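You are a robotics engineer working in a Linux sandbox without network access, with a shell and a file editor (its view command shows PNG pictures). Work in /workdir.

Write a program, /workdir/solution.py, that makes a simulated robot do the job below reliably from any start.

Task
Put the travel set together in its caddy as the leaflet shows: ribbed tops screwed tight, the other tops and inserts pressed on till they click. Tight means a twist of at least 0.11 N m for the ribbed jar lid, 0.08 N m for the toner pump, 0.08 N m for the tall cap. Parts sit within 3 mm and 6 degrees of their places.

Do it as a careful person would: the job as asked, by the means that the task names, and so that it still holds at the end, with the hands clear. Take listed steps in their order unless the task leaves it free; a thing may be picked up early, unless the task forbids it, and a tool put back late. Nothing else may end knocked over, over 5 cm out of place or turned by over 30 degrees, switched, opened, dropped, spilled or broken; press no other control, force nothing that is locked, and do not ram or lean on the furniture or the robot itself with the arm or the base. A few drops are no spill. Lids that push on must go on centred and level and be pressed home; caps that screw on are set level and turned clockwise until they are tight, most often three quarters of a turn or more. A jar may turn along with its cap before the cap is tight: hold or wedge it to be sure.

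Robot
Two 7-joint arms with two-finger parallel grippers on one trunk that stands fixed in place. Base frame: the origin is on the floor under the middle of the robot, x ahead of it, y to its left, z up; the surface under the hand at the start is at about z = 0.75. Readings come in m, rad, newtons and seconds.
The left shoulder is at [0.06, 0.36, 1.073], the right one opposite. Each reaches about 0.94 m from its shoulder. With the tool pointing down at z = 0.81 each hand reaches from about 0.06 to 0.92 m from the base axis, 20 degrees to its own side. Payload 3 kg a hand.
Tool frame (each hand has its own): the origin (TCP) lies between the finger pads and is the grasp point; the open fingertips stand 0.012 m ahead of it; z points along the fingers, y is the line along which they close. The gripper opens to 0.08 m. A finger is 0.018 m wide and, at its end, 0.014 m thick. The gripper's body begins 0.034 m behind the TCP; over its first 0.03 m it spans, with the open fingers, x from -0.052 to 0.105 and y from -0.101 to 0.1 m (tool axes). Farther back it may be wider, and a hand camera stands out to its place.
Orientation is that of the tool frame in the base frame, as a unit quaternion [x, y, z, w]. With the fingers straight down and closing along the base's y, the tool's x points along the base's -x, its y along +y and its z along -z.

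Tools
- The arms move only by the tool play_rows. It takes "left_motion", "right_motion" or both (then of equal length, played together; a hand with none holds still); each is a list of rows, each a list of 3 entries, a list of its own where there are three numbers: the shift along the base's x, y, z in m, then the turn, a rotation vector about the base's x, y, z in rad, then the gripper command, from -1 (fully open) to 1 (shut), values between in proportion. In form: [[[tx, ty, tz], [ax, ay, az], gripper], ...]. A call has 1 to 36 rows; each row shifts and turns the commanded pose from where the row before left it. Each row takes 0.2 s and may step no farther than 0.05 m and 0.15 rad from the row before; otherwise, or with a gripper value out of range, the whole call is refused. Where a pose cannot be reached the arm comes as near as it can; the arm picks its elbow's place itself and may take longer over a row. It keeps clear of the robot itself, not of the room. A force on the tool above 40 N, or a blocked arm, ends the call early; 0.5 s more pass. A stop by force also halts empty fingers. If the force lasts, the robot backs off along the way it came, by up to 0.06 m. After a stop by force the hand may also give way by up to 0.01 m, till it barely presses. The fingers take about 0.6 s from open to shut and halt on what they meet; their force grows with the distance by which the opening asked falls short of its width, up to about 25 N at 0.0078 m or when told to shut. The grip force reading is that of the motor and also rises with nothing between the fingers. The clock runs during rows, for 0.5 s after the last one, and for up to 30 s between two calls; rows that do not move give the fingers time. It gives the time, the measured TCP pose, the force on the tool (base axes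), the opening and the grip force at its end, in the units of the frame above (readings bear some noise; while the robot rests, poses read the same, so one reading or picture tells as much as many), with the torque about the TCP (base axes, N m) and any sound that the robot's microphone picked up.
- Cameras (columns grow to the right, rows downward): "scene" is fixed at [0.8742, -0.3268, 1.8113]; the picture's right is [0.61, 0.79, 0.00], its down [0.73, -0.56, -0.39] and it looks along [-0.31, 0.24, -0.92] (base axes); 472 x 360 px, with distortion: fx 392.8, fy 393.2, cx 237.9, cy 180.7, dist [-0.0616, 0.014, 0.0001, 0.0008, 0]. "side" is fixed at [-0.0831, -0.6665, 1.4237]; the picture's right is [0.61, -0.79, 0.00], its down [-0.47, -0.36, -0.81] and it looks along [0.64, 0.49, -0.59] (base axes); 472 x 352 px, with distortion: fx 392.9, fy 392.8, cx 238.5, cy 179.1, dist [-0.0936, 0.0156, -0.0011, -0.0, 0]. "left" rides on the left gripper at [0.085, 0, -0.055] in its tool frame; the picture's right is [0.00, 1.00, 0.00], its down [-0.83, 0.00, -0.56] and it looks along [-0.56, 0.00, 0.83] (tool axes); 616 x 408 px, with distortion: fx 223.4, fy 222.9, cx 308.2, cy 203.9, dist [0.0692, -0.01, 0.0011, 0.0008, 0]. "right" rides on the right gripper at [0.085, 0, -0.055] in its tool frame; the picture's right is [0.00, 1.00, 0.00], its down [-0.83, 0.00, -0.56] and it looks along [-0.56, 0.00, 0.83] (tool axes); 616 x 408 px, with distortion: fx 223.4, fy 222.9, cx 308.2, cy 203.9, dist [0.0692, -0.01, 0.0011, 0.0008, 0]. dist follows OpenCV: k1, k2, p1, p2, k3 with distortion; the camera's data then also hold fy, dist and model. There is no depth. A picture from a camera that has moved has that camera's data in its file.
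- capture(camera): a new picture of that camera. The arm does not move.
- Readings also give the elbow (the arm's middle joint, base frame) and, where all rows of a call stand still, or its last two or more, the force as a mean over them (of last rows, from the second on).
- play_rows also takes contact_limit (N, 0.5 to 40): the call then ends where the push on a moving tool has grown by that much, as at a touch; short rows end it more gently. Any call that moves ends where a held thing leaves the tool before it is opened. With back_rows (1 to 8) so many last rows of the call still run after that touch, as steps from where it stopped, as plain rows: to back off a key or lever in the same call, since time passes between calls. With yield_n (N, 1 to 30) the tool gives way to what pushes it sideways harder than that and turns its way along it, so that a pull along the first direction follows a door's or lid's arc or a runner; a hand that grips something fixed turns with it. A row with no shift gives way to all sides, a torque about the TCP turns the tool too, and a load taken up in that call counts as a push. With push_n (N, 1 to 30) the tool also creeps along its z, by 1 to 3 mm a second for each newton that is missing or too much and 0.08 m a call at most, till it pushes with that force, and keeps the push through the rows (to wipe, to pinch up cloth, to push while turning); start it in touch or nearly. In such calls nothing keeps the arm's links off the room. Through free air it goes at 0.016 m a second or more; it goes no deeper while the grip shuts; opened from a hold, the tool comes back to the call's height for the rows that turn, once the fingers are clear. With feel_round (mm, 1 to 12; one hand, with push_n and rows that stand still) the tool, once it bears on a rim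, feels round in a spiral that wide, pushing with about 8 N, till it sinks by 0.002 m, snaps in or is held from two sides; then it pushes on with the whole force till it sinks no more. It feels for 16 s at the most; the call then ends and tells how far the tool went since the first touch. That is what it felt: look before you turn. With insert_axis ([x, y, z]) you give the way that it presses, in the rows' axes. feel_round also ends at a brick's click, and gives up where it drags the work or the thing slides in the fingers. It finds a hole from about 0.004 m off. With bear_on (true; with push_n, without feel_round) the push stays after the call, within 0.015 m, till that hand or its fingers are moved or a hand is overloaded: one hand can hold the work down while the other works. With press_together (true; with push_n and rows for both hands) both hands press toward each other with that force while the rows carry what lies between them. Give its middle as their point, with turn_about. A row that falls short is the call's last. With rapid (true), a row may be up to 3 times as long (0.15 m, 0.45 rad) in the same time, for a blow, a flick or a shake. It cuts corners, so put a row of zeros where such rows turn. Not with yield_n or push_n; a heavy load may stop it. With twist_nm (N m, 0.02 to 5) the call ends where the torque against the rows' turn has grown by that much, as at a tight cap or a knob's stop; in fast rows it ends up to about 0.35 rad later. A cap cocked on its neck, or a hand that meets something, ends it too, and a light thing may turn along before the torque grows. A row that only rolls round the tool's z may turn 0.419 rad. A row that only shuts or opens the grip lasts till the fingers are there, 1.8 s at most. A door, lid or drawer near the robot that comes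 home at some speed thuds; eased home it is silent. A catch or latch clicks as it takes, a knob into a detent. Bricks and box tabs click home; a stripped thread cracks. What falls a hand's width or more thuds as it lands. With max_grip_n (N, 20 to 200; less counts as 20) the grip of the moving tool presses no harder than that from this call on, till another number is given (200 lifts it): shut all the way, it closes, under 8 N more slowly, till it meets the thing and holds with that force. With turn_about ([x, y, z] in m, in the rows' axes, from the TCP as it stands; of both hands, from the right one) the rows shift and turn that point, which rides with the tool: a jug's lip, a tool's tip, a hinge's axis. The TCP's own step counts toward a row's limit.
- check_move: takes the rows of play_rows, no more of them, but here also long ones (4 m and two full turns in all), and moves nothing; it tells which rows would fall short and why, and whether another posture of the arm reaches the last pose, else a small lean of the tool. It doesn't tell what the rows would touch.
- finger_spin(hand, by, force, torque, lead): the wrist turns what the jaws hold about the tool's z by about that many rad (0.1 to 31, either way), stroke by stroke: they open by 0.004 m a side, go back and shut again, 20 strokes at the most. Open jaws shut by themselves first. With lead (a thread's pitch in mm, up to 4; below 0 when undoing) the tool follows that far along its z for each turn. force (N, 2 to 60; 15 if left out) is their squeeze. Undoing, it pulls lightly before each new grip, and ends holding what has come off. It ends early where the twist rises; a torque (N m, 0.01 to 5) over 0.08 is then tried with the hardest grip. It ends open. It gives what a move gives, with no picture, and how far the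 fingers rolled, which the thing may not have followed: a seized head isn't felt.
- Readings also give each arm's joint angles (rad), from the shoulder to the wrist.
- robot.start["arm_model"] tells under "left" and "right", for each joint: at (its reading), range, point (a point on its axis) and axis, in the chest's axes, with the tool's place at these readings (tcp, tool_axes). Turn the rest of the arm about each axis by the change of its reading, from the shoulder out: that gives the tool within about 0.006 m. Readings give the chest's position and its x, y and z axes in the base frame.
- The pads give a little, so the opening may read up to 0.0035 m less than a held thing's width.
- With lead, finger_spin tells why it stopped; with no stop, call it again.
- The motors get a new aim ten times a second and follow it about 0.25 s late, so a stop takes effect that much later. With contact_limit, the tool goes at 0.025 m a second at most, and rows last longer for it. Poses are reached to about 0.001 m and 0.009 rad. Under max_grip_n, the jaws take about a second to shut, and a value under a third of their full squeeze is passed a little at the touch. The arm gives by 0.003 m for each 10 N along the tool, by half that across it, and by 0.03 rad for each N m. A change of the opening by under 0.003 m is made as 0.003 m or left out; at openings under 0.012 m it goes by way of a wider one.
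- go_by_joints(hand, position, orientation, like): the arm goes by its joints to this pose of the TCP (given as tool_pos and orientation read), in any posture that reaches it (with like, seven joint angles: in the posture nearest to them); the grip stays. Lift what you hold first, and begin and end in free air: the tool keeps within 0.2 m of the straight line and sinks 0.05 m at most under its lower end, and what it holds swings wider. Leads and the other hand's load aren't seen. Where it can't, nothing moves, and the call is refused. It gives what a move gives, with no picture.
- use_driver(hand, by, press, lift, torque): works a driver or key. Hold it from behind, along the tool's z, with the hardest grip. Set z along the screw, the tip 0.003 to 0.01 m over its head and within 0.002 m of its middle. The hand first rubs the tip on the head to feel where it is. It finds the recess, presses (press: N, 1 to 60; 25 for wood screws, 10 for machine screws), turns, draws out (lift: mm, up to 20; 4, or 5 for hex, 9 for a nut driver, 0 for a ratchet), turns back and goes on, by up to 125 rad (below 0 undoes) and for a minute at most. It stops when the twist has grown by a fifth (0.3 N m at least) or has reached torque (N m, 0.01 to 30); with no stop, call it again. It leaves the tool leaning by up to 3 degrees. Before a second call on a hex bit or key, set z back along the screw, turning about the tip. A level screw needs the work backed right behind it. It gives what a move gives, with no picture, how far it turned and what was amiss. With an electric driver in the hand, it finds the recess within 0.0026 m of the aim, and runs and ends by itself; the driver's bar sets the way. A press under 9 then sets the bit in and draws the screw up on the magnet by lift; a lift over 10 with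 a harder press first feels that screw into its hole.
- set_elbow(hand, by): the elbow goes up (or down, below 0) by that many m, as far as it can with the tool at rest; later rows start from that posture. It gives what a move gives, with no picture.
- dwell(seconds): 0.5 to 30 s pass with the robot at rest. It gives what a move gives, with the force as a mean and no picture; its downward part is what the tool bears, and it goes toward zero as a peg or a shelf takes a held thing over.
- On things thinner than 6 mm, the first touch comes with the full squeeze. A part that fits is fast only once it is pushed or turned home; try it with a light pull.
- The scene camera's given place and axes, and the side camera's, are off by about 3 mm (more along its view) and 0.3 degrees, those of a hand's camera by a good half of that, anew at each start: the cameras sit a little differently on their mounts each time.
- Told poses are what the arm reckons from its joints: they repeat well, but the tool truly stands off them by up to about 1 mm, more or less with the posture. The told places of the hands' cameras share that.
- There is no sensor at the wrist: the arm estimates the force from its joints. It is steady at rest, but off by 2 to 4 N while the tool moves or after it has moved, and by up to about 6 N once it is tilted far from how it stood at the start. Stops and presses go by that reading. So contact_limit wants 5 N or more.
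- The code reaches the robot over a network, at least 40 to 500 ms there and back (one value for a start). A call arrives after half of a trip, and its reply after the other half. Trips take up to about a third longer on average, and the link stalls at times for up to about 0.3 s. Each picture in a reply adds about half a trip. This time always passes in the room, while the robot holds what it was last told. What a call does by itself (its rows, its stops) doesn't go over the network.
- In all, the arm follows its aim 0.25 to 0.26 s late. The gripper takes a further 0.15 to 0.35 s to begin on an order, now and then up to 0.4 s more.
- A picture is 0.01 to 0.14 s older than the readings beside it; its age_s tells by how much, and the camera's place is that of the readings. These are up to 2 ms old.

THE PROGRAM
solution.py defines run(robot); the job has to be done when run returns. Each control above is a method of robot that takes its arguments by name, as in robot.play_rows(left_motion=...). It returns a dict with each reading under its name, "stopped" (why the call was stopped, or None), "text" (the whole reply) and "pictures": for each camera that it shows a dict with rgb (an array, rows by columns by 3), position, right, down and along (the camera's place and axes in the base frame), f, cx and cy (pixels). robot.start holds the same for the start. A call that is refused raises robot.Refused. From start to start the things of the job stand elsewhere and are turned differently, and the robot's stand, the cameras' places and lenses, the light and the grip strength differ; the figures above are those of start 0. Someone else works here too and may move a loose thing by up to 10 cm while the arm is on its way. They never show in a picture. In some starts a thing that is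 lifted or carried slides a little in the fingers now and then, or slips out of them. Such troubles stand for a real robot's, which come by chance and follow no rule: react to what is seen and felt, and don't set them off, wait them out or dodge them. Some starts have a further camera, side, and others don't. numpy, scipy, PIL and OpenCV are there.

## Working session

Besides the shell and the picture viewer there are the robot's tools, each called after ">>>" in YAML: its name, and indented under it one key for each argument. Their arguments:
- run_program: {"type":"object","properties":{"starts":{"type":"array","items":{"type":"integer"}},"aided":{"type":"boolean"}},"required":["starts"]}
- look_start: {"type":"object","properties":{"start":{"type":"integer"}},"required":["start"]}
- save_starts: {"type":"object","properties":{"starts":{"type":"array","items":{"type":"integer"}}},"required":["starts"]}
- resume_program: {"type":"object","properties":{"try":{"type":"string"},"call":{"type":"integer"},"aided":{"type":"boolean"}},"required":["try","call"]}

Start 0 reads:
time_s: 0.0
left_tool_pos: [0.5361, 0.1234, 1.0771]
left_orientation: [0.0, 1.0, 0.0, 0.0]
left_wrist_force: [0.0, 0.0, 0.0]
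left_torque: [0.0, 0.0, 0.0]
left_width: 0.0802
left_grasp_force: 0.1
left_joint angles: [0.368, -0.052, 0.091, 2.115, 0.005, 1.079, 0.457]
left_elbow: [0.119, 0.329, 1.3928]
right_tool_pos: [0.4849, -0.3983, 1.1005]
right_orientation: [0.0, 1.0, 0.0, 0.0]
right_wrist_force: [0.0, 0.0, 0.0]
right_torque: [0.0, 0.0, 0.0]
right_width: 0.0802
right_grasp_force: 0.0
right_joint angles: [-0.086, -0.389, -0.003, 2.4, -0.002, 1.131, -0.089]
right_elbow: [0.016, -0.3572, 1.3971]
chest position: [-0.0001, -0.0, 1.0732]
chest axes: [[1.0, 0.0, 0.0], [0.0, 1.0, 0.0], [0.0, 0.0, 1.0]]
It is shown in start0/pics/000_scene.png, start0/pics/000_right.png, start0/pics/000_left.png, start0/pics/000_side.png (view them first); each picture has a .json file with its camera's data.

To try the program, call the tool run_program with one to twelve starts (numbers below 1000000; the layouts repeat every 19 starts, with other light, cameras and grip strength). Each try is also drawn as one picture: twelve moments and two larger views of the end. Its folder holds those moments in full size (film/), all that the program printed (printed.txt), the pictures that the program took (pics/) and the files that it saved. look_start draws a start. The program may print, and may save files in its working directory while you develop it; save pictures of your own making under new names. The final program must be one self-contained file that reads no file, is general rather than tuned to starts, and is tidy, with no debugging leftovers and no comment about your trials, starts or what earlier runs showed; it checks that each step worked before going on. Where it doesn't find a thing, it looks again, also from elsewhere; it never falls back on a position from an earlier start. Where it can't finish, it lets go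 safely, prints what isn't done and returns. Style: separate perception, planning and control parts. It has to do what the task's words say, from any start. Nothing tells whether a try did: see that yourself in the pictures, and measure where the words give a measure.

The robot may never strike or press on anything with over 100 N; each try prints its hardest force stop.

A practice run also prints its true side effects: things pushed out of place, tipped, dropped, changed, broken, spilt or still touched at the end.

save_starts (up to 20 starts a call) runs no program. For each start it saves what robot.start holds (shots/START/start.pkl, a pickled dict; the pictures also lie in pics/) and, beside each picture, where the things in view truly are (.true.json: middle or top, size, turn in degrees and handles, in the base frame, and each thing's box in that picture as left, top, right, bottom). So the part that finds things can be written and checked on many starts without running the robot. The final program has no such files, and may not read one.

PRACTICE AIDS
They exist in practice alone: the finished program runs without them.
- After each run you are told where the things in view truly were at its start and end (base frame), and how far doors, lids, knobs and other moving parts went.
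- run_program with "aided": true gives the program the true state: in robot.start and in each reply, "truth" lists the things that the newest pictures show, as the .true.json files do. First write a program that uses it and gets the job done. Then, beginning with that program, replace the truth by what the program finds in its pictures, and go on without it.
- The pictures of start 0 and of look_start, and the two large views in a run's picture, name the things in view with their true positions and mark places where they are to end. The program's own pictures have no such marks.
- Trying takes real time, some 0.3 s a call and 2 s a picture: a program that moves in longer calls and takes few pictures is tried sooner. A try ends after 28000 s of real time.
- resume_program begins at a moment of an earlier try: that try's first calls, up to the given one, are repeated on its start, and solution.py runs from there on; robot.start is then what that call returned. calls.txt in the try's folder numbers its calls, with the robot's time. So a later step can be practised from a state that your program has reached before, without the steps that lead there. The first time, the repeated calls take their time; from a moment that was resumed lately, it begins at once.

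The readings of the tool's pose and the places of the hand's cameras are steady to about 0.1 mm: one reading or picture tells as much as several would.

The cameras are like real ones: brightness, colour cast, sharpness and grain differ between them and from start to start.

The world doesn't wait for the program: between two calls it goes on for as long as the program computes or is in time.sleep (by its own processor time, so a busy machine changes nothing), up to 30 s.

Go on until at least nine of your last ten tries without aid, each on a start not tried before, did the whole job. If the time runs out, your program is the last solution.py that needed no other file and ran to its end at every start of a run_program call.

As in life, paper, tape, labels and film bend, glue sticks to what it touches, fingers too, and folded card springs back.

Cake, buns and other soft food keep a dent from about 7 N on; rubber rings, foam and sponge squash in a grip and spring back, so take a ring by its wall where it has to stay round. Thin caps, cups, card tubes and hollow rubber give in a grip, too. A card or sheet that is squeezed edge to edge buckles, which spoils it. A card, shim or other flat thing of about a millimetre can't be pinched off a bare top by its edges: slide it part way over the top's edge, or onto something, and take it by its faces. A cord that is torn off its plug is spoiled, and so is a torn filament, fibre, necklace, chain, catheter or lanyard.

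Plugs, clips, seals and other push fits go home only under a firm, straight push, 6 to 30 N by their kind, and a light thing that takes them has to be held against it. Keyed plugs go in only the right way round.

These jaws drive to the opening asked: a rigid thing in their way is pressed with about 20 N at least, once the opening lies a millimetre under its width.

```bash
cd /workdir; ls -laR . | head -100; nproc; free -g; python3 --version; pip list 2>/dev/null
```

```text
.:
total 16
drwxr-xr-x  4 agent agent 4096 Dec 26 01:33 .
drwxr-xr-x 22 root  root  4096 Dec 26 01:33 ..
drwxr-xr-x  2 agent agent 4096 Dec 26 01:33 pics
drwxr-xr-x  3 agent agent 4096 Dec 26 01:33 start0

./pics:
total 8
drwxr-xr-x 2 agent agent 4096 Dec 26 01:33 .
drwxr-xr-x 4 agent agent 4096 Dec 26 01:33 ..

./start0:
total 12
drwxr-xr-x 3 agent agent 4096 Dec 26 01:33 .
drwxr-xr-x 4 agent agent 4096 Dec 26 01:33 ..
drwxr-xr-x 2 agent agent 4096 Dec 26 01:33 pics

./start0/pics:
total 1208
drwxr-xr-x 2 agent agent   4096 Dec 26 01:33 .
drwxr-xr-x 3 agent agent   4096 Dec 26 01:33 ..
-rw-r--r-- 1 agent agent    271 Jan  1  1970 000_left.json
-rw-r--r-- 1 agent agent 316261 Jan  1  1970 000_left.png
-rw-r--r-- 1 agent agent    270 Jan  1  1970 000_right.json
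-rw-r--r-- 1 agent agent 391794 Jan  1  1970 000_right.png
-rw-r--r-- 1 agent agent    273 Jan  1  1970 000_scene.json
-rw-r--r-- 1 agent agent 256838 Jan  1  1970 000_scene.png
-rw-r--r-- 1 agent agent    277 Jan  1  1970 000_side.json
-rw-r--r-- 1 agent agent 241549 Jan  1  1970 000_side.png
2
               total        used        free      shared  buff/cache   available
Mem:               3           0           3           0           0           3
Swap:              0           0           0
Python 3.13.15
```

View /workdir/start0/pics/000_scene.png

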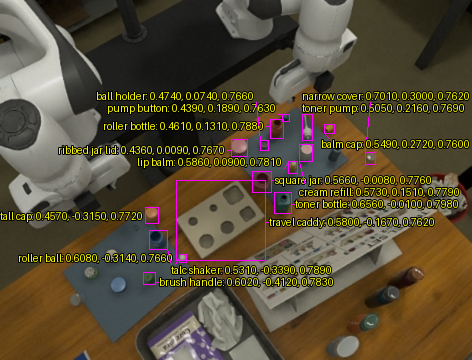

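View /workdir/start0/pics/000_right.png

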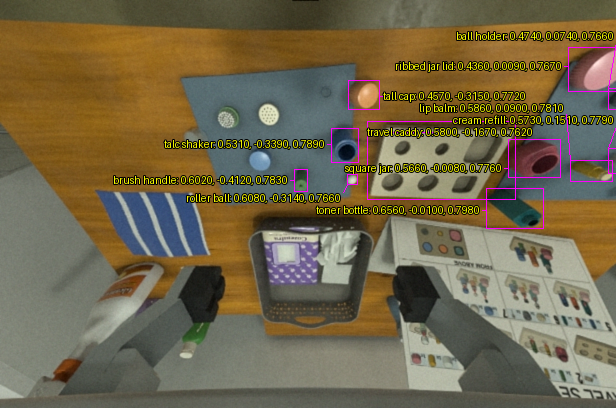

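View /workdir/start0/pics/000_left.png

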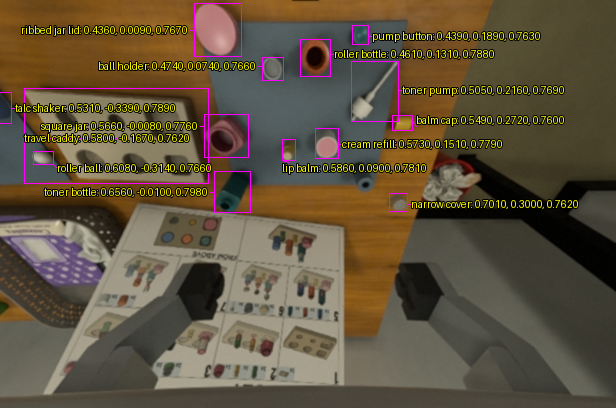

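View /workdir/start0/pics/000_side.png

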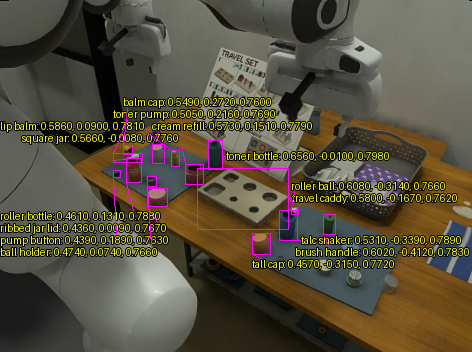

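>>> save_starts:
  starts: [0,1,2,3,4,5,6,7,8,9,10,11,12,13,14,15,16,17,18]

```text
shots/0: start.pkl, pics/000_scene.true.json, pics/000_right.true.json, pics/000_left.true.json, pics/000_side.true.json
shots/1: start.pkl, pics/000_scene.true.json, pics/000_right.true.json, pics/000_left.true.json, pics/000_side.true.json
shots/2: start.pkl, pics/000_scene.true.json, pics/000_right.true.json, pics/000_left.true.json, pics/000_side.true.json
shots/3: start.pkl, pics/000_scene.true.json, pics/000_right.true.json, pics/000_left.true.json, pics/000_side.true.json
shots/4: start.pkl, pics/000_scene.true.json, pics/000_right.true.json, pics/000_left.true.json, pics/000_side.true.json
shots/5: start.pkl, pics/000_scene.true.json, pics/000_right.true.json, pics/000_left.true.json, pics/000_side.true.json
shots/6: start.pkl, pics/000_scene.true.json, pics/000_right.true.json, pics/000_left.true.json, pics/000_side.true.json
shots/7: start.pkl, pics/000_scene.true.json, pics/000_right.true.json, pics/000_left.true.json, pics/000_side.true.json
shots/8: start.pkl, pics/000_scene.true.json, pics/000_right.true.json, pics/000_left.true.json, pics/000_side.true.json
shots/9: start.pkl, pics/000_scene.true.json, pics/000_right.true.json, pics/000_left.true.json, pics/000_side.true.json
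shots/10: start.pkl, pics/000_scene.true.json, pics/000_right.true.json, pics/000_left.true.json, pics/000_side.true.json
shots/11: start.pkl, pics/000_scene.true.json, pics/000_right.true.json, pics/000_left.true.json, pics/000_side.true.json
shots/12: start.pkl, pics/000_scene.true.json, pics/000_right.true.json, pics/000_left.true.json, pics/000_side.true.json
shots/13: start.pkl, pics/000_scene.true.json, pics/000_right.true.json, pics/000_left.true.json, pics/000_side.true.json
shots/14: start.pkl, pics/000_scene.true.json, pics/000_right.true.json, pics/000_left.true.json, pics/000_side.true.json
shots/15: start.pkl, pics/000_scene.true.json, pics/000_right.true.json, pics/000_left.true.json, pics/000_side.true.json
shots/16: start.pkl, pics/000_scene.true.json, pics/000_right.true.json, pics/000_left.true.json, pics/000_side.true.json
shots/17: start.pkl, pics/000_scene.true.json, pics/000_right.true.json, pics/000_left.true.json, pics/000_side.true.json
shots/18: start.pkl, pics/000_scene.true.json, pics/000_right.true.json, pics/000_left.true.json, pics/000_side.true.json
```

```bash
cd /workdir; cat start0/pics/*.json; python3 -c "
import numpy, scipy, cv2, PIL; print(numpy.__version__, scipy.__version__, cv2.__version__, PIL.__version__)"; python3 -c "import sklearn" ; python3 -c "import torch"; python3 -c "import matplotlib"; which gcc g++ cc clang
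```

```text
{"position": [0.4505, 0.124, 1.1321], "right": [-0.0018, 1.0, -0.0012], "down": [0.8267, 0.0022, 0.5626], "along": [0.5626, 0.0001, -0.8267], "f": 223.4, "cx": 308.2, "cy": 203.9, "fy": 222.9, "dist": [0.0692, -0.01, 0.0011, 0.0008, 0], "model": "radial", "age_s": 0.048}{"position": [0.3997, -0.3975, 1.1556], "right": [-0.0022, 1.0, -0.0015], "down": [0.8273, 0.0026, 0.5617], "along": [0.5617, 0.0, -0.8273], "f": 223.4, "cx": 308.2, "cy": 203.9, "fy": 222.9, "dist": [0.0692, -0.01, 0.0011, 0.0008, 0], "model": "radial", "age_s": 0.046}{"position": [0.8742, -0.3268, 1.8113], "right": [0.6081, 0.7938, 0.0], "down": [0.7312, -0.5602, -0.3893], "along": [-0.309, 0.2367, -0.9211], "f": 392.8, "cx": 237.9, "cy": 180.7, "fy": 393.2, "dist": [-0.0616, 0.014, 0.0001, 0.0008, 0], "model": "radial", "age_s": 0.05}{"position": [-0.0831, -0.6665, 1.4237], "right": [0.6084, -0.7936, 0.0], "down": [-0.4667, -0.3578, -0.8088], "along": [0.6419, 0.4921, -0.5881], "f": 392.9, "cx": 238.5, "cy": 179.1, "fy": 392.8, "dist": [-0.0936, 0.0156, -0.0011, -0.0, 0], "model": "radial", "age_s": 0.033}2.3.5 1.16.1 4.12.0 12.3.0Traceback (most recent call last):
  File "<string>", line 1, in <module>
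    import sklearn
ModuleNotFoundError: No module named 'sklearn'
Traceback (most recent call last):
  File "<string>", line 1, in <module>
    import torch
ModuleNotFoundError: No module named 'torch'
Traceback (most recent call last):
  File "<string>", line 1, in <module>
    import matplotlib
ModuleNotFoundError: No module named 'matplotlib'
which: no gcc in (/usr/local/sbin:/usr/local/bin:/usr/sbin:/usr/bin:/sbin:/bin)
which: no g++ in (/usr/local/sbin:/usr/local/bin:/usr/sbin:/usr/bin:/sbin:/bin)
which: no cc in (/usr/local/sbin:/usr/local/bin:/usr/sbin:/usr/bin:/sbin:/bin)
which: no clang in (/usr/local/sbin:/usr/local/bin:/usr/sbin:/usr/bin:/sbin:/bin)
```

```bash
cd /workdir; ls shots/0 shots/0/pics; cat shots/0/pics/000_scene.true.json | head -c 5000; echo; python3 -c "
import pickle
d=pickle.load(open('shots/0/start.pkl','rb'))
for k,v in d.items():
    if k=='pictures':
        for c,p in v.items(): print(c,{kk:(vv.shape if kk=='rgb' else vv) for kk,vv in p.items()})
    else: print(k,repr(v)[:1500])
"
```

```text
shots/0:
pics
start.pkl

shots/0/pics:
000_left.json
000_left.png
000_left.true.json
000_right.json
000_right.png
000_right.true.json
000_scene.json
000_scene.png
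000_scene.true.json
000_side.json
000_side.png
000_side.true.json
{"time_s": 0.0, "things": [{"name": "travel caddy", "centre": [0.58, -0.167, 0.762], "size": [0.21, 0.136, 0.024], "yaw": -92.0, "tilt": 0, "foot_top_z": [0.75, 0.774], "box": [176, 180, 265, 260]}, {"name": "square jar", "centre": [0.566, -0.008, 0.776], "size": [0.048, 0.048, 0.041], "yaw": -147.0, "tilt": 0, "foot_top_z": [0.756, 0.797], "box": [252, 171, 271, 192]}, {"name": "cream refill", "centre": [0.573, 0.151, 0.779], "size": [0.033, 0.033, 0.047], "yaw": 156.0, "tilt": 0, "foot_top_z": [0.756, 0.803], "box": [299, 144, 312, 161]}, {"name": "toner bottle", "centre": [0.656, -0.01, 0.798], "size": [0.036, 0.036, 0.084], "yaw": 145.0, "tilt": 0, "foot_top_z": [0.756, 0.84], "box": [274, 192, 291, 213]}, {"name": "lip balm", "centre": [0.586, 0.09, 0.781], "size": [0.02, 0.02, 0.05], "yaw": -67.0, "tilt": 0, "foot_top_z": [0.756, 0.806], "box": [288, 161, 297, 173]}, {"name": "roller bottle", "centre": [0.461, 0.131, 0.788], "size": [0.035, 0.035, 0.065], "yaw": -28.0, "tilt": 0, "foot_top_z": [0.756, 0.821], "box": [270, 119, 283, 138]}, {"name": "roller ball", "centre": [0.608, -0.314, 0.766], "size": [0.02, 0.02, 0.02], "yaw": -21.0, "tilt": 0, "foot_top_z": [0.756, 0.776], "box": [179, 254, 186, 262]}, {"name": "talc shaker", "centre": [0.531, -0.339, 0.789], "size": [0.038, 0.038, 0.066], "yaw": 40.0, "tilt": 0, "foot_top_z": [0.756, 0.822], "box": [149, 230, 167, 249]}, {"name": "brush handle", "centre": [0.602, -0.412, 0.783], "size": [0.024, 0.024, 0.054], "yaw": 142.0, "tilt": 0, "foot_top_z": [0.756, 0.81], "box": [143, 272, 155, 284]}, {"name": "ribbed jar lid", "centre": [0.436, 0.009, 0.767], "size": [0.048, 0.048, 0.023], "yaw": -159.0, "tilt": 0, "foot_top_z": [0.756, 0.779], "box": [231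, 139, 247, 156]}, {"name": "toner pump", "centre": [0.505, 0.216, 0.769], "size": [0.027, 0.027, 0.089], "yaw": 147.0, "tilt": 90, "foot_top_z": [0.756, 0.783], "box": [302, 114, 312, 140]}, {"name": "pump button", "centre": [0.439, 0.189, 0.763], "size": [0.018, 0.018, 0.014], "yaw": 26.0, "tilt": 0, "foot_top_z": [0.756, 0.77], "box": [282, 114, 289, 121]}, {"name": "narrow cover", "centre": [0.701, 0.3, 0.762], "size": [0.027, 0.027, 0.025], "yaw": -89.0, "tilt": 0, "foot_top_z": [0.75, 0.775], "box": [365, 152, 375, 164]}, {"name": "balm cap", "centre": [0.549, 0.272, 0.76], "size": [0.021, 0.021, 0.023], "yaw": 1.0, "tilt": 89, "foot_top_z": [0.747, 0.773], "box": [324, 124, 334, 133]}, {"name": "ball holder", "centre": [0.474, 0.074, 0.766], "size": [0.026, 0.026, 0.02], "yaw": 3.0, "tilt": 0, "foot_top_z": [0.756, 0.776], "box": [260, 140, 268, 150]}, {"name": "tall cap", "centre": [0.457, -0.315, 0.772], "size": [0.035, 0.035, 0.037], "yaw": -173.0, "tilt": 15, "foot_top_z": [0.75, 0.795], "box": [145, 207, 158, 223]}]}
stopped None
text 'time_s: 0.0\nleft_tool_pos: [0.5361, 0.1234, 1.0771]\nleft_orientation: [0.0, 1.0, 0.0, 0.0]\nleft_wrist_force: [0.0, 0.0, 0.0]\nleft_torque: [0.0, 0.0, 0.0]\nleft_width: 0.0802\nleft_grasp_force: 0.1\nleft_joint angles: [0.368, -0.052, 0.091, 2.115, 0.005, 1.079, 0.457]\nleft_elbow: [0.119, 0.329, 1.3928]\nright_tool_pos: [0.4849, -0.3983, 1.1005]\nright_orientation: [0.0, 1.0, 0.0, 0.0]\nright_wrist_force: [0.0, 0.0, 0.0]\nright_torque: [0.0, 0.0, 0.0]\nright_width: 0.0802\nright_grasp_force: 0.0\nright_joint angles: [-0.086, -0.389, -0.003, 2.4, -0.002, 1.131, -0.089]\nright_elbow: [0.016, -0.3572, 1.3971]\nchest position: [-0.0001, -0.0, 1.0732]\nchest axes: [[1.0, 0.0, 0.0], [0.0, 1.0, 0.0], [0.0, 0.0, 1.0]]'
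time_s 0.0
left_tool_pos [0.5361, 0.1234, 1.0771]
left_orientation [0.0, 1.0, 0.0, 0.0]
left_wrist_force [0.0, 0.0, 0.0]
left_torque [0.0, 0.0, 0.0]
left_width 0.0802
left_grasp_force 0.1
left_joint angles [0.368, -0.052, 0.091, 2.115, 0.005, 1.079, 0.457]
left_elbow [0.119, 0.329, 1.3928]
right_tool_pos [0.4849, -0.3983, 1.1005]
right_orientation [0.0, 1.0, 0.0, 0.0]
right_wrist_force [0.0, 0.0, 0.0]
right_torque [0.0, 0.0, 0.0]
right_width 0.0802
right_grasp_force 0.0
right_joint angles [-0.086, -0.389, -0.003, 2.4, -0.002, 1.131, -0.089]
right_elbow [0.016, -0.3572, 1.3971]
chest position [-0.0001, -0.0, 1.0732]
chest axes [[1.0, 0.0, 0.0], [0.0, 1.0, 0.0], [0.0, 0.0, 1.0]]
scene {'position': array([ 0.8742, -0.3268,  1.8113]), 'right': array([0.6081, 0.7938, 0.    ]), 'down': array([ 0.7312, -0.5602, -0.3893]), 'along': array([-0.309 ,  0.2367, -0.9211]), 'f': 392.8, 'cx': 237.9, 'cy': 180.7, 'fy': 393.2, 'dist': array([-0.0616,  0.014 ,  0.0001,  0.0008,  0.    ]), 'model': 'radial', 'age_s': 0.05, 'rgb': (360, 472, 3)}
right {'position': array([ 0.3997, -0.3975,  1.1556]), 'right': array([-0.0022,  1.    , -0.0015]), 'down': array([0.8273, 0.0026, 0.5617]), 'along': array([ 0.5617,  0.    , -0.8273]), 'f': 223.4, 'cx': 308.2, 'cy': 203.9, 'fy': 222.9, 'dist': array([ 0.0692, -0.01  ,  0.0011,  0.0008,  0.    ]), 'model': 'radial', 'age_s': 0.046, 'rgb': (408, 616, 3)}
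left {'position': array([0.4505, 0.124 , 1.1321]), 'right': array([-0.0018,  1.    , -0.0012]), 'down': array([0.8267, 0.0022, 0.5626]), 'along': array([ 5.626e-01,  1.000e-04, -8.267e-01]), 'f': 223.4, 'cx': 308.2, 'cy': 203.9, 'fy': 222.9, 'dist': array([ 0.0692, -0.01  ,  0.0011,  0.0008,  0.    ]), 'model': 'radial', 'age_s': 0.048, 'rgb': (408, 616, 3)}
side {'position': array([-0.0831, -0.6665,  1.4237]), 'right': array([ 0.6084, -0.7936,  0.    ]), 'down': array([-0.4667, -0.3578, -0.8088]), 'along': array([ 0.6419,  0.4921, -0.5881]), 'f': 392.9, 'cx': 238.5, 'cy': 179.1, 'fy': 392.8, 'dist': array([-0.0936,  0.0156, -0.0011, -0.    ,  0.    ]), 'model': 'radial', 'age_s': 0.033, 'rgb': (352, 472, 3)}
arm_model {'left': {'at': [0.36896, -0.05201, 0.09076, 2.11464, 0.00559, 1.07826, 0.45728], 'range': [[-2.86234, 2.86234], [-1.72788, 1.72788], [-2.86234, 2.86234], [0.10472, 3.03687], [-2.86234, 2.86234], [-0.57596, 3.12414], [-3.64774, 2.07694]], 'point': [[0.06, 0.36, 0.0], [0.06, 0.36, 0.0], [0.0447, 0.3659, 0.3156], [0.1185, 0.3294, 0.3198], [0.457, 0.1624, 0.2111], [0.457, 0.1624, 0.2111], [0.536, 0.1236, 0.1042]], 'axis': [[0.0, 0.0, -1.0], [0.3606, 0.9327, 0.0], [0.0485, -0.0187, -0.9987], [0.4435, 0.8962, 0.0047], [-0.7909, 0.3889, 0.4725], [0.4412, 0.8974, -0.0002], [-0.0003, 0.0004, 1.0]], 'slides': [False, False, False, False, False, False, False], 'tcp': [0.536, 0.1235, 0.0042], 'tool_axes': [[-1.0, -0.0003, -0.0003], [-0.0003, 1.0, -0.0004], [0.0003, -0.0004, -1.0]]}, 'right': {'at': [-0.08587, -0.38991, -0.00332, 2.4007, -0.00209, 1.13167, -0.08884], 'range': [[-2.86234, 2.86234], [-1.72788, 1.72788], [-2.86234, 2.86234], [0.10472, 3.03687], [-2.86234, 2.86234], [-0.57596, 3.12414], [-3.64774, 2.07694]], 'point': [[0.06, -0.36, 0.0], [0.06, -0.36, 0.0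], [-0.0597, -0.3497, 0.2923], [0.0163, -0.3565, 0.3236], [0.3974, -0.3904, 0.2348], [0.3974, -0.3904, 0.2348], [0.485, -0.3982, 0.1277]], 'axis': [[0.0, 0.0, 1.0], [0.0858, 0.9963, 0.0], [-0.3788, 0.0326, 0.9249], [0.089, 0.996, 0.0013], [0.9013, -0.0799, -0.4258], [0.0881, 0.9961, -0.0006], [-0.0008, -0.0005, -1.0]], 'slides': [False, False, False, False, False, False, False], 'tcp': [0.4849, -0.3983, 0.0277], 'tool_axes':
```

```bash
cd /workdir; mkdir -p tmp; cat > up.py <<'E'
import sys, cv2
# up.py in out scale [x0 y0 x1 y1] [gain]
im=cv2.imread(sys.argv[1]); s=float(sys.argv[3])
if len(sys.argv)>7:
    x0,y0,x1,y1=map(int,sys.argv[4:8]); im=im[y0:y1,x0:x1]
if len(sys.argv)>8: im=cv2.convertScaleAbs(im,alpha=float(sys.argv[8]))
cv2.imwrite(sys.argv[2],cv2.resize(im,None,fx=s,fy=s,interpolation=cv2.INTER_CUBIC))
E
python3 up.py shots/0/pics/000_left.png tmp/a.png 2.2; python3 up.py shots/0/pics/000_right.png tmp/b.png 2.2
python3 - <<'E'
import json,glob,collections
for s in range(19):
    T={}
    for f in glob.glob(f'shots/{s}/pics/*.true.json'):
        for t in json.load(open(f))['things']: T[t['name']]=t
    print(s,len(T),[f.split('_')[-1][:-10] for f in glob.glob(f'shots/{s}/pics/*.true.json')], sorted(set(T)-{'travel caddy','square jar','cream refill','toner bottle','lip balm','roller bottle','roller ball','talc shaker','brush handle','ribbed jar lid','toner pump','pump button','narrow cover','balm cap','ball holder','tall cap'}))
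E
```

```text
0 16 ['side', 'scene', 'right', 'left'] []
1 16 ['side', 'scene', 'right', 'left'] []
2 16 ['side', 'scene', 'right', 'left'] []
3 16 ['side', 'scene', 'right', 'left'] []
4 16 ['side', 'scene', 'right', 'left'] []
5 16 ['side', 'scene', 'right', 'left'] []
6 16 ['side', 'scene', 'right', 'left'] []
7 16 ['side', 'scene', 'right', 'left'] []
8 16 ['side', 'scene', 'right', 'left'] []
9 16 ['side', 'scene', 'right', 'left'] []
10 16 ['side', 'scene', 'right', 'left'] []
11 16 ['side', 'scene', 'right', 'left'] []
12 16 ['side', 'scene', 'right', 'left'] []
13 16 ['side', 'scene', 'right', 'left'] []
14 16 ['side', 'scene', 'right', 'left'] []
15 16 ['side', 'scene', 'right', 'left'] []
16 16 ['side', 'scene', 'right', 'left'] []
17 16 ['side', 'scene', 'right', 'left'] []
18 16 ['side', 'scene', 'right', 'left'] []
```

View /workdir/tmp/a.png

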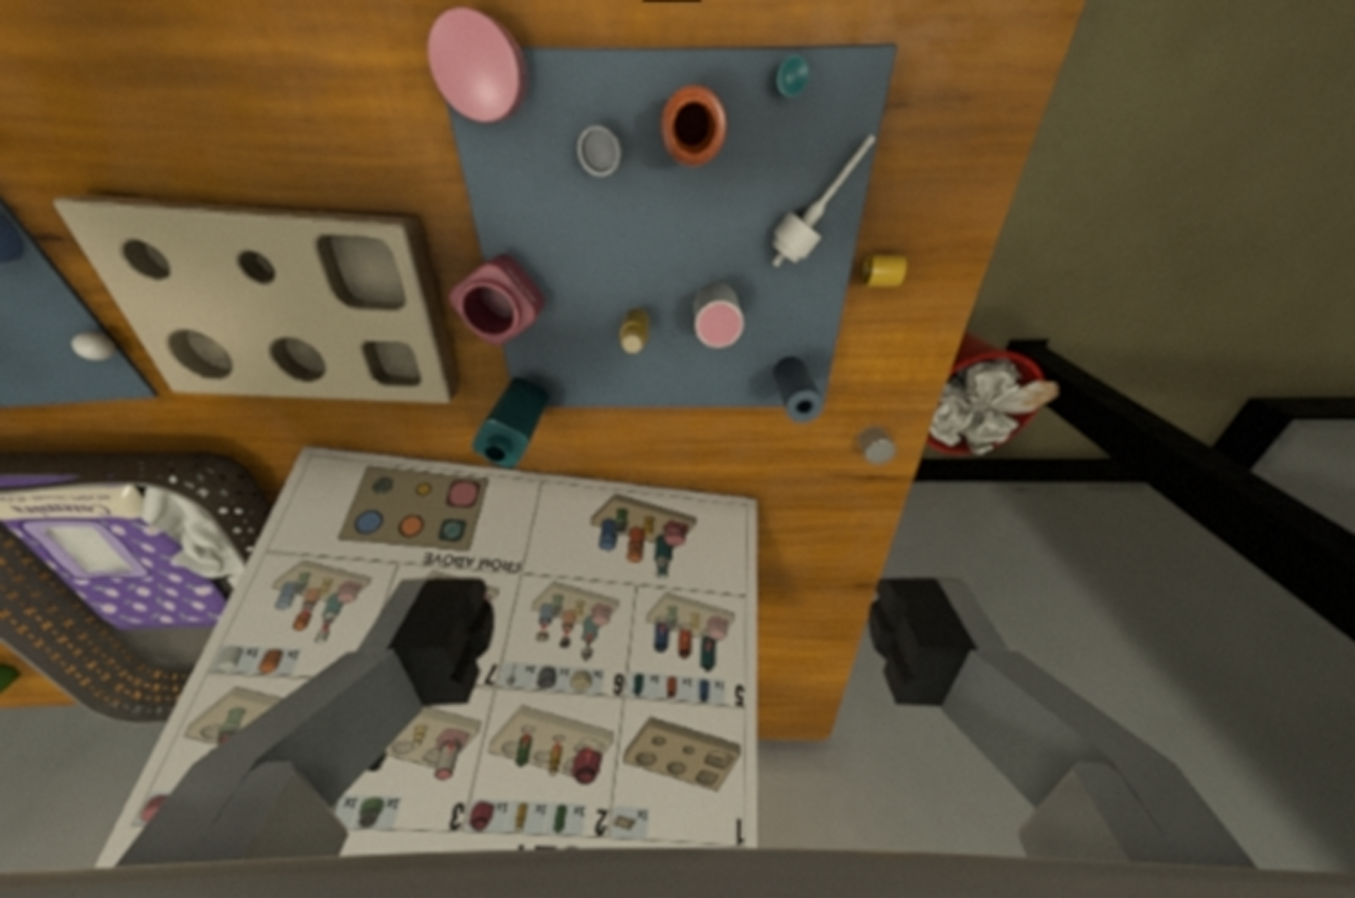

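View /workdir/tmp/b.png

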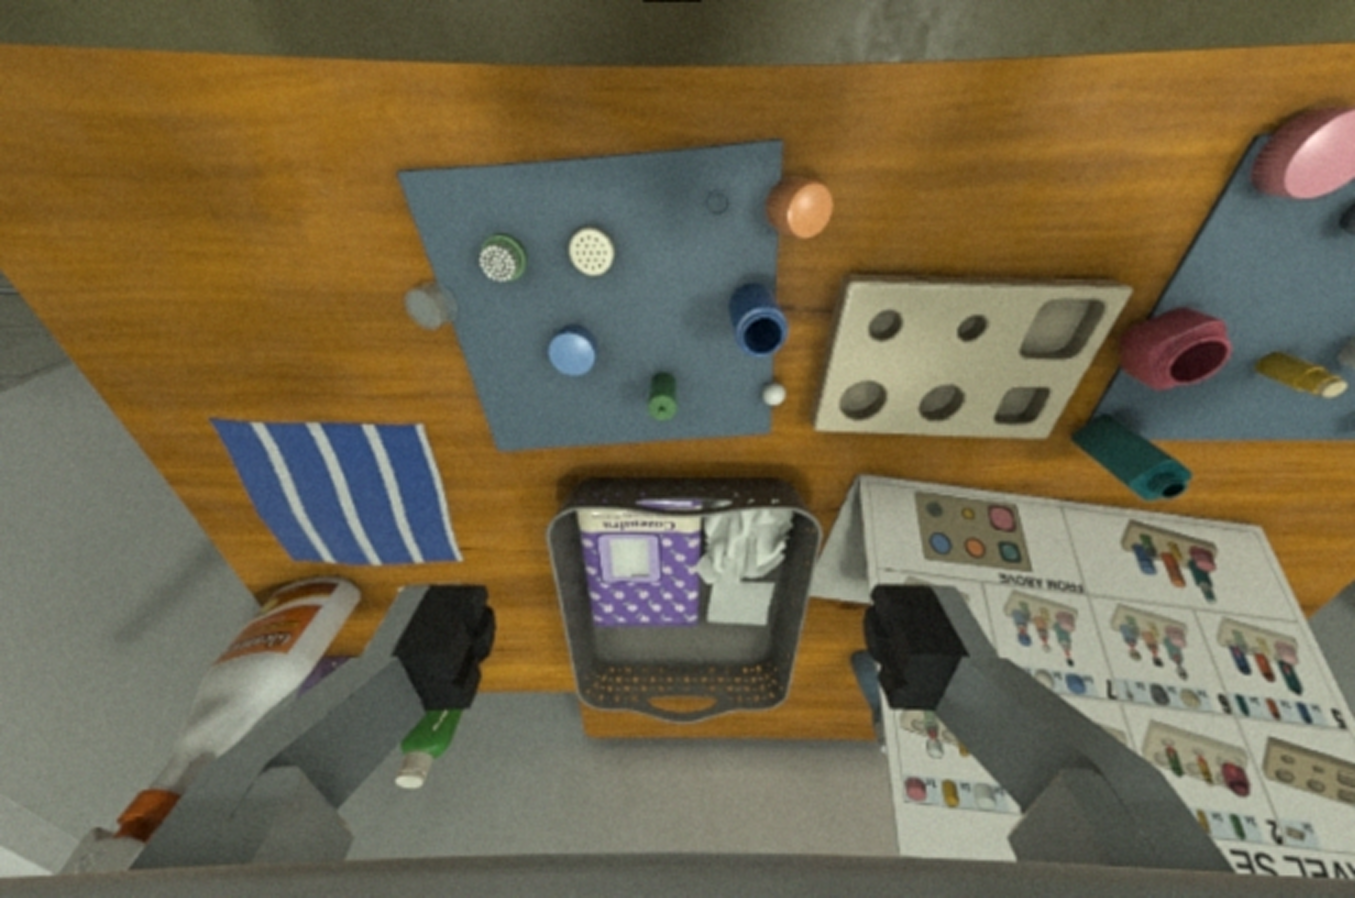

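```bash
cd /workdir; cat > lib_truth.py <<'E'
import json,glob
def truth(s):
    T={}
    for f in sorted(glob.glob(f'/workdir/shots/{s}/pics/*.true.json')):
        for t in json.load(open(f))['things']: T[t['name']]=t
    return T
E
python3 - <<'E'
from lib_truth import truth
import collections
Ts=[truth(s) for s in range(19)]
for n in Ts[0]:
    print(n,Ts[0][n]['size'])
    print('   ',' | '.join(f"{T[n]['centre'][0]:.2f},{T[n]['centre'][1]:.2f},{T[n]['foot_top_z'][0]*1000-700:.0f}"+(f" T{T[n]['tilt']}" if T[n]['tilt'] else '') for T in Ts))
print([T['travel caddy']['yaw'] for T in Ts])
print({n:set(tuple(T[n]['size']) for T in Ts) for n in Ts[0] if len(set(tuple(T[n]['size']) for T in Ts))>1})
E
python3 - <<'E'
import cv2,numpy as np
for k,rng in enumerate([range(1,10),range(10,19)]):
    ims=[]
    for s in rng:
        im=cv2.imread(f'/workdir/shots/{s}/pics/000_scene.png'); im=cv2.resize(im,(590,450),interpolation=cv2.INTER_CUBIC); cv2.putText(im,str(s),(5,25),0,0.8,(0,255,255),2); ims.append(im)
    cv2.imwrite(f'/workdir/tmp/m{k}.png',np.vstack([np.hstack(ims[i:i+3]) for i in (0,3,6)]))
E
```

```text
travel caddy [0.21, 0.136, 0.024]
    0.58,-0.17,50 | 0.50,-0.05,50 | 0.56,-0.10,50 | 0.49,-0.12,50 | 0.63,-0.02,50 | 0.60,-0.19,50 | 0.49,-0.01,50 | 0.56,-0.12,50 | 0.55,-0.13,50 | 0.55,-0.08,50 | 0.55,-0.07,50 | 0.58,-0.08,50 | 0.63,0.07,50 | 0.36,-0.07,50 | 0.60,-0.12,50 | 0.64,-0.15,50 | 0.59,-0.02,50 | 0.49,-0.01,50 | 0.58,-0.08,50
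square jar [0.048, 0.048, 0.041]
    0.57,-0.01,56 | 0.48,0.14,56 | 0.51,0.06,56 | 0.48,0.09,56 | 0.58,0.12,49 T15 | 0.61,0.01,56 | 0.50,0.21,56 | 0.45,0.21,56 | 0.49,0.05,56 | 0.56,0.18,56 | 0.50,0.12,56 | 0.54,0.07,49 T13 | 0.62,0.20,56 | 0.37,0.14,56 | 0.56,0.21,56 | 0.54,0.15,56 | 0.53,0.25,56 | 0.62,0.19,49 T13 | 0.55,0.12,56
cream refill [0.033, 0.033, 0.047]
    0.57,0.15,56 | 0.47,0.22,56 | 0.39,0.12,56 | 0.43,0.17,56 | 0.61,0.31,56 | 0.55,0.09,56 | 0.50,0.15,56 | 0.44,0.14,56 | 0.40,0.17,56 | 0.54,0.10,56 | 0.43,0.21,56 | 0.63,0.10,56 | 0.55,0.32,56 | 0.32,0.21,56 | 0.47,0.15,56 | 0.55,0.09,56 | 0.57,0.17,56 | 0.55,0.17,56 | 0.46,0.20,56
toner bottle [0.036, 0.036, 0.084]
    0.66,-0.01,56 | 0.59,0.09,56 | 0.60,0.20,56 | 0.61,0.21,56 | 0.67,0.10,55 T71 | 0.71,0.07,56 | 0.57,0.19,56 | 0.61,0.06,56 | 0.57,0.09,56 | 0.64,0.28,56 | 0.59,0.09,56 | 0.48,0.24,56 | 0.71,0.19,56 | 0.43,0.12,56 | 0.54,0.10,56 | 0.62,0.14,56 | 0.63,0.13,56 | 0.48,0.24,56 | 0.51,0.22,56
lip balm [0.02, 0.02, 0.05]
    0.59,0.09,56 | 0.55,0.26,56 | 0.58,0.09,56 | 0.50,0.19,56 | 0.64,0.26,56 | 0.69,0.17,56 | 0.57,0.33,56 | 0.54,0.19,56 | 0.55,0.19,56 | 0.53,0.27,56 | 0.53,0.06,50 | 0.56,0.16,56 | 0.66,0.38,56 | 0.25,0.17,56 | 0.63,0.20,56 | 0.73,0.23,56 | 0.59,0.24,56 | 0.55,0.09,48 T90 | 0.61,0.10,56
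roller bottle [0.035, 0.035, 0.065]
    0.46,0.13,56 | 0.58,0.20,56 | 0.54,0.18,56 | 0.58,0.15,56 | 0.71,0.24,56 | 0.58,0.18,56 | 0.56,0.24,56 | 0.65,0.15,56 | 0.47,0.17,56 | 0.70,0.25,43 T90 | 0.58,0.18,56 | 0.66,0.18,56 | 0.74,0.32,43 T68 | 0.41,0.26,56 | 0.61,0.13,56 | 0.72,0.06,56 | 0.66,0.29,56 | 0.58,0.31,56 | 0.59,0.25,56
roller ball [0.02, 0.02, 0.02]
    0.61,-0.31,56 | 0.56,-0.38,56 | 0.48,-0.33,56 | 0.46,-0.27,56 | 0.53,-0.30,56 | 0.53,-0.34,56 | 0.53,-0.35,56 | 0.59,-0.32,56 | 0.47,-0.30,56 | 0.51,-0.23,56 | 0.50,-0.32,56 | 0.62,-0.34,56 | 0.63,-0.31,56 | 0.25,-0.24,56 | 0.65,-0.26,50 | 0.58,-0.45,56 | 0.49,-0.23,56 | 0.40,-0.32,56 | 0.60,-0.23,56
talc shaker [0.038, 0.038, 0.066]
    0.53,-0.34,56 | 0.47,-0.22,56 | 0.60,-0.32,56 | 0.58,-0.29,56 | 0.70,-0.23,56 | 0.50,-0.41,56 | 0.55,-0.13,46 T57 | 0.66,-0.35,56 | 0.46,-0.46,56 | 0.53,-0.29,56 | 0.56,-0.22,56 | 0.65,-0.28,56 | 0.49,-0.30,56 | 0.42,-0.31,56 | 0.46,-0.42,56 | 0.72,-0.38,56 | 0.49,-0.33,56 | 0.55,-0.33,56 | 0.66,-0.24,56
brush handle [0.024, 0.024, 0.054]
    0.60,-0.41,56 | 0.47,-0.40,56 | 0.40,-0.43,56 | 0.54,-0.36,56 | 0.53,-0.15,48 T90 | 0.55,-0.50,56 | 0.61,-0.15,50 | 0.60,-0.37,56 | 0.52,-0.27,56 | 0.61,-0.40,56 | 0.57,-0.40,56 | 0.57,-0.20,47 T51 | 0.64,-0.22,56 | 0.46,-0.18,45 T90 | 0.65,-0.41,56 | 0.59,-0.32,56 | 0.62,-0.15,50 | 0.46,-0.22,56 | 0.52,-0.36,56
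ribbed jar lid [0.048, 0.048, 0.023]
    0.44,0.01,56 | 0.41,0.12,56 | 0.41,0.03,48 T15 | 0.41,0.07,56 | 0.53,0.23,56 | 0.52,0.02,56 | 0.40,0.16,56 | 0.51,0.06,56 | 0.40,0.08,56 | 0.43,0.09,48 T11 | 0.40,0.12,56 | 0.47,0.12,56 | 0.49,0.21,56 | 0.26,0.09,56 | 0.46,0.09,56 | 0.56,0.01,49 T9 | 0.47,0.17,56 | 0.41,0.17,56 | 0.47,0.08,49 T14
toner pump [0.027, 0.027, 0.089]
    0.51,0.22,56 T90 | 0.65,0.24,42 T88 | 0.52,0.29,51 T89 | 0.53,0.27,56 T90 | 0.72,0.36,53 T90 | 0.71,0.22,56 T90 | 0.50,0.42,50 T90 | 0.65,0.33,42 T88 | 0.57,0.33,42 T88 | 0.59,0.34,51 T89 | 0.62,0.24,50 T90 | 0.64,0.34,53 T90 | 0.72,0.41,50 T90 | 0.46,0.30,50 T90 | 0.42,0.21,56 T90 | 0.63,0.27,56 T90 | 0.46,0.34,51 T89 | 0.47,0.35,51 T89 | 0.60,0.30,53 T90
pump button [0.018, 0.018, 0.014]
    0.44,0.19,56 | 0.40,0.24,56 | 0.44,0.21,56 | 0.41,0.21,56 | 0.54,0.28,56 | 0.65,0.16,56 | 0.61,0.32,56 | 0.56,0.23,56 | 0.41,0.22,56 | 0.58,0.27,56 | 0.43,0.28,56 | 0.58,0.20,56 | 0.62,0.27,56 | 0.30,0.28,56 | 0.46,0.02,50 | 0.70,0.21,56 | 0.58,0.32,56 | 0.39,0.29,56 | 0.50,0.26,56
narrow cover [0.027, 0.027, 0.025]
    0.70,0.30,50 | 0.44,0.31,56 | 0.44,0.27,56 | 0.64,0.09,45 T90 | 0.51,0.39,56 | 0.48,0.20,56 | 0.64,0.39,44 T89 | 0.42,0.30,49 T16 | 0.42,0.33,44 T89 | 0.41,0.32,49 T17 | 0.53,0.31,56 | 0.56,0.31,56 | 0.49,0.43,56 | 0.26,0.30,56 | 0.45,0.30,56 | 0.57,0.31,48 T16 | 0.52,0.37,56 | 0.37,0.40,49 T14 | 0.50,0.31,56
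balm cap [0.021, 0.021, 0.023]
    0.55,0.27,47 T89 | 0.38,0.31,56 | 0.39,0.28,56 | 0.48,0.29,56 | 0.62,0.39,56 | 0.67,0.25,56 | 0.62,0.12,50 | 0.51,0.28,56 | 0.51,0.27,56 | 0.49,0.34,56 | 0.41,0.31,56 | 0.51,0.37,45 T89 | 0.66,0.45,56 | 0.35,0.31,56 | 0.58,0.29,56 | 0.57,0.25,56 | 0.41,0.40,45 T89 | 0.50,0.42,46 T90 | 0.41,0.16,49 T20
ball holder [0.026, 0.026, 0.02]
    0.47,0.07,56 | 0.53,0.21,56 | 0.43,0.17,56 | 0.56,0.10,56 | 0.57,0.34,56 | 0.59,0.10,56 | 0.51,0.32,56 | 0.56,0.13,56 | 0.56,0.01,50 | 0.46,0.26,56 | 0.52,0.23,56 | 0.57,0.25,56 | 0.64,0.32,56 | 0.45,0.19,56 | 0.63,0.02,47 T19 | 0.70,0.01,50 | 0.44,0.11,50 | 0.55,0.23,56 | 0.65,0.21,56
tall cap [0.035, 0.035, 0.037]
    0.46,-0.32,50 T15 | 0.57,-0.31,56 | 0.47,-0.38,56 | 0.40,-0.43,56 | 0.49,-0.17,48 T18 | 0.69,-0.49,56 | 0.39,-0.19,56 | 0.52,-0.38,56 | 0.54,-0.35,56 | 0.44,-0.28,56 | 0.39,-0.20,50 | 0.45,-0.33,56 | 0.57,-0.10,50 | 0.28,-0.38,56 | 0.44,-0.34,56 | 0.54,-0.44,56 | 0.50,-0.16,49 T13 | 0.53,-0.21,56 | 0.49,-0.30,56
[-92.0, 22.0, -93.0, 117.0, -91.0, -73.0, -83.0, -134.0, -91.0, -100.0, -89.0, -90.0, 169.0, -92.0, -89.0, 170.0, -90.0, 156.0, -91.0]
{}
```

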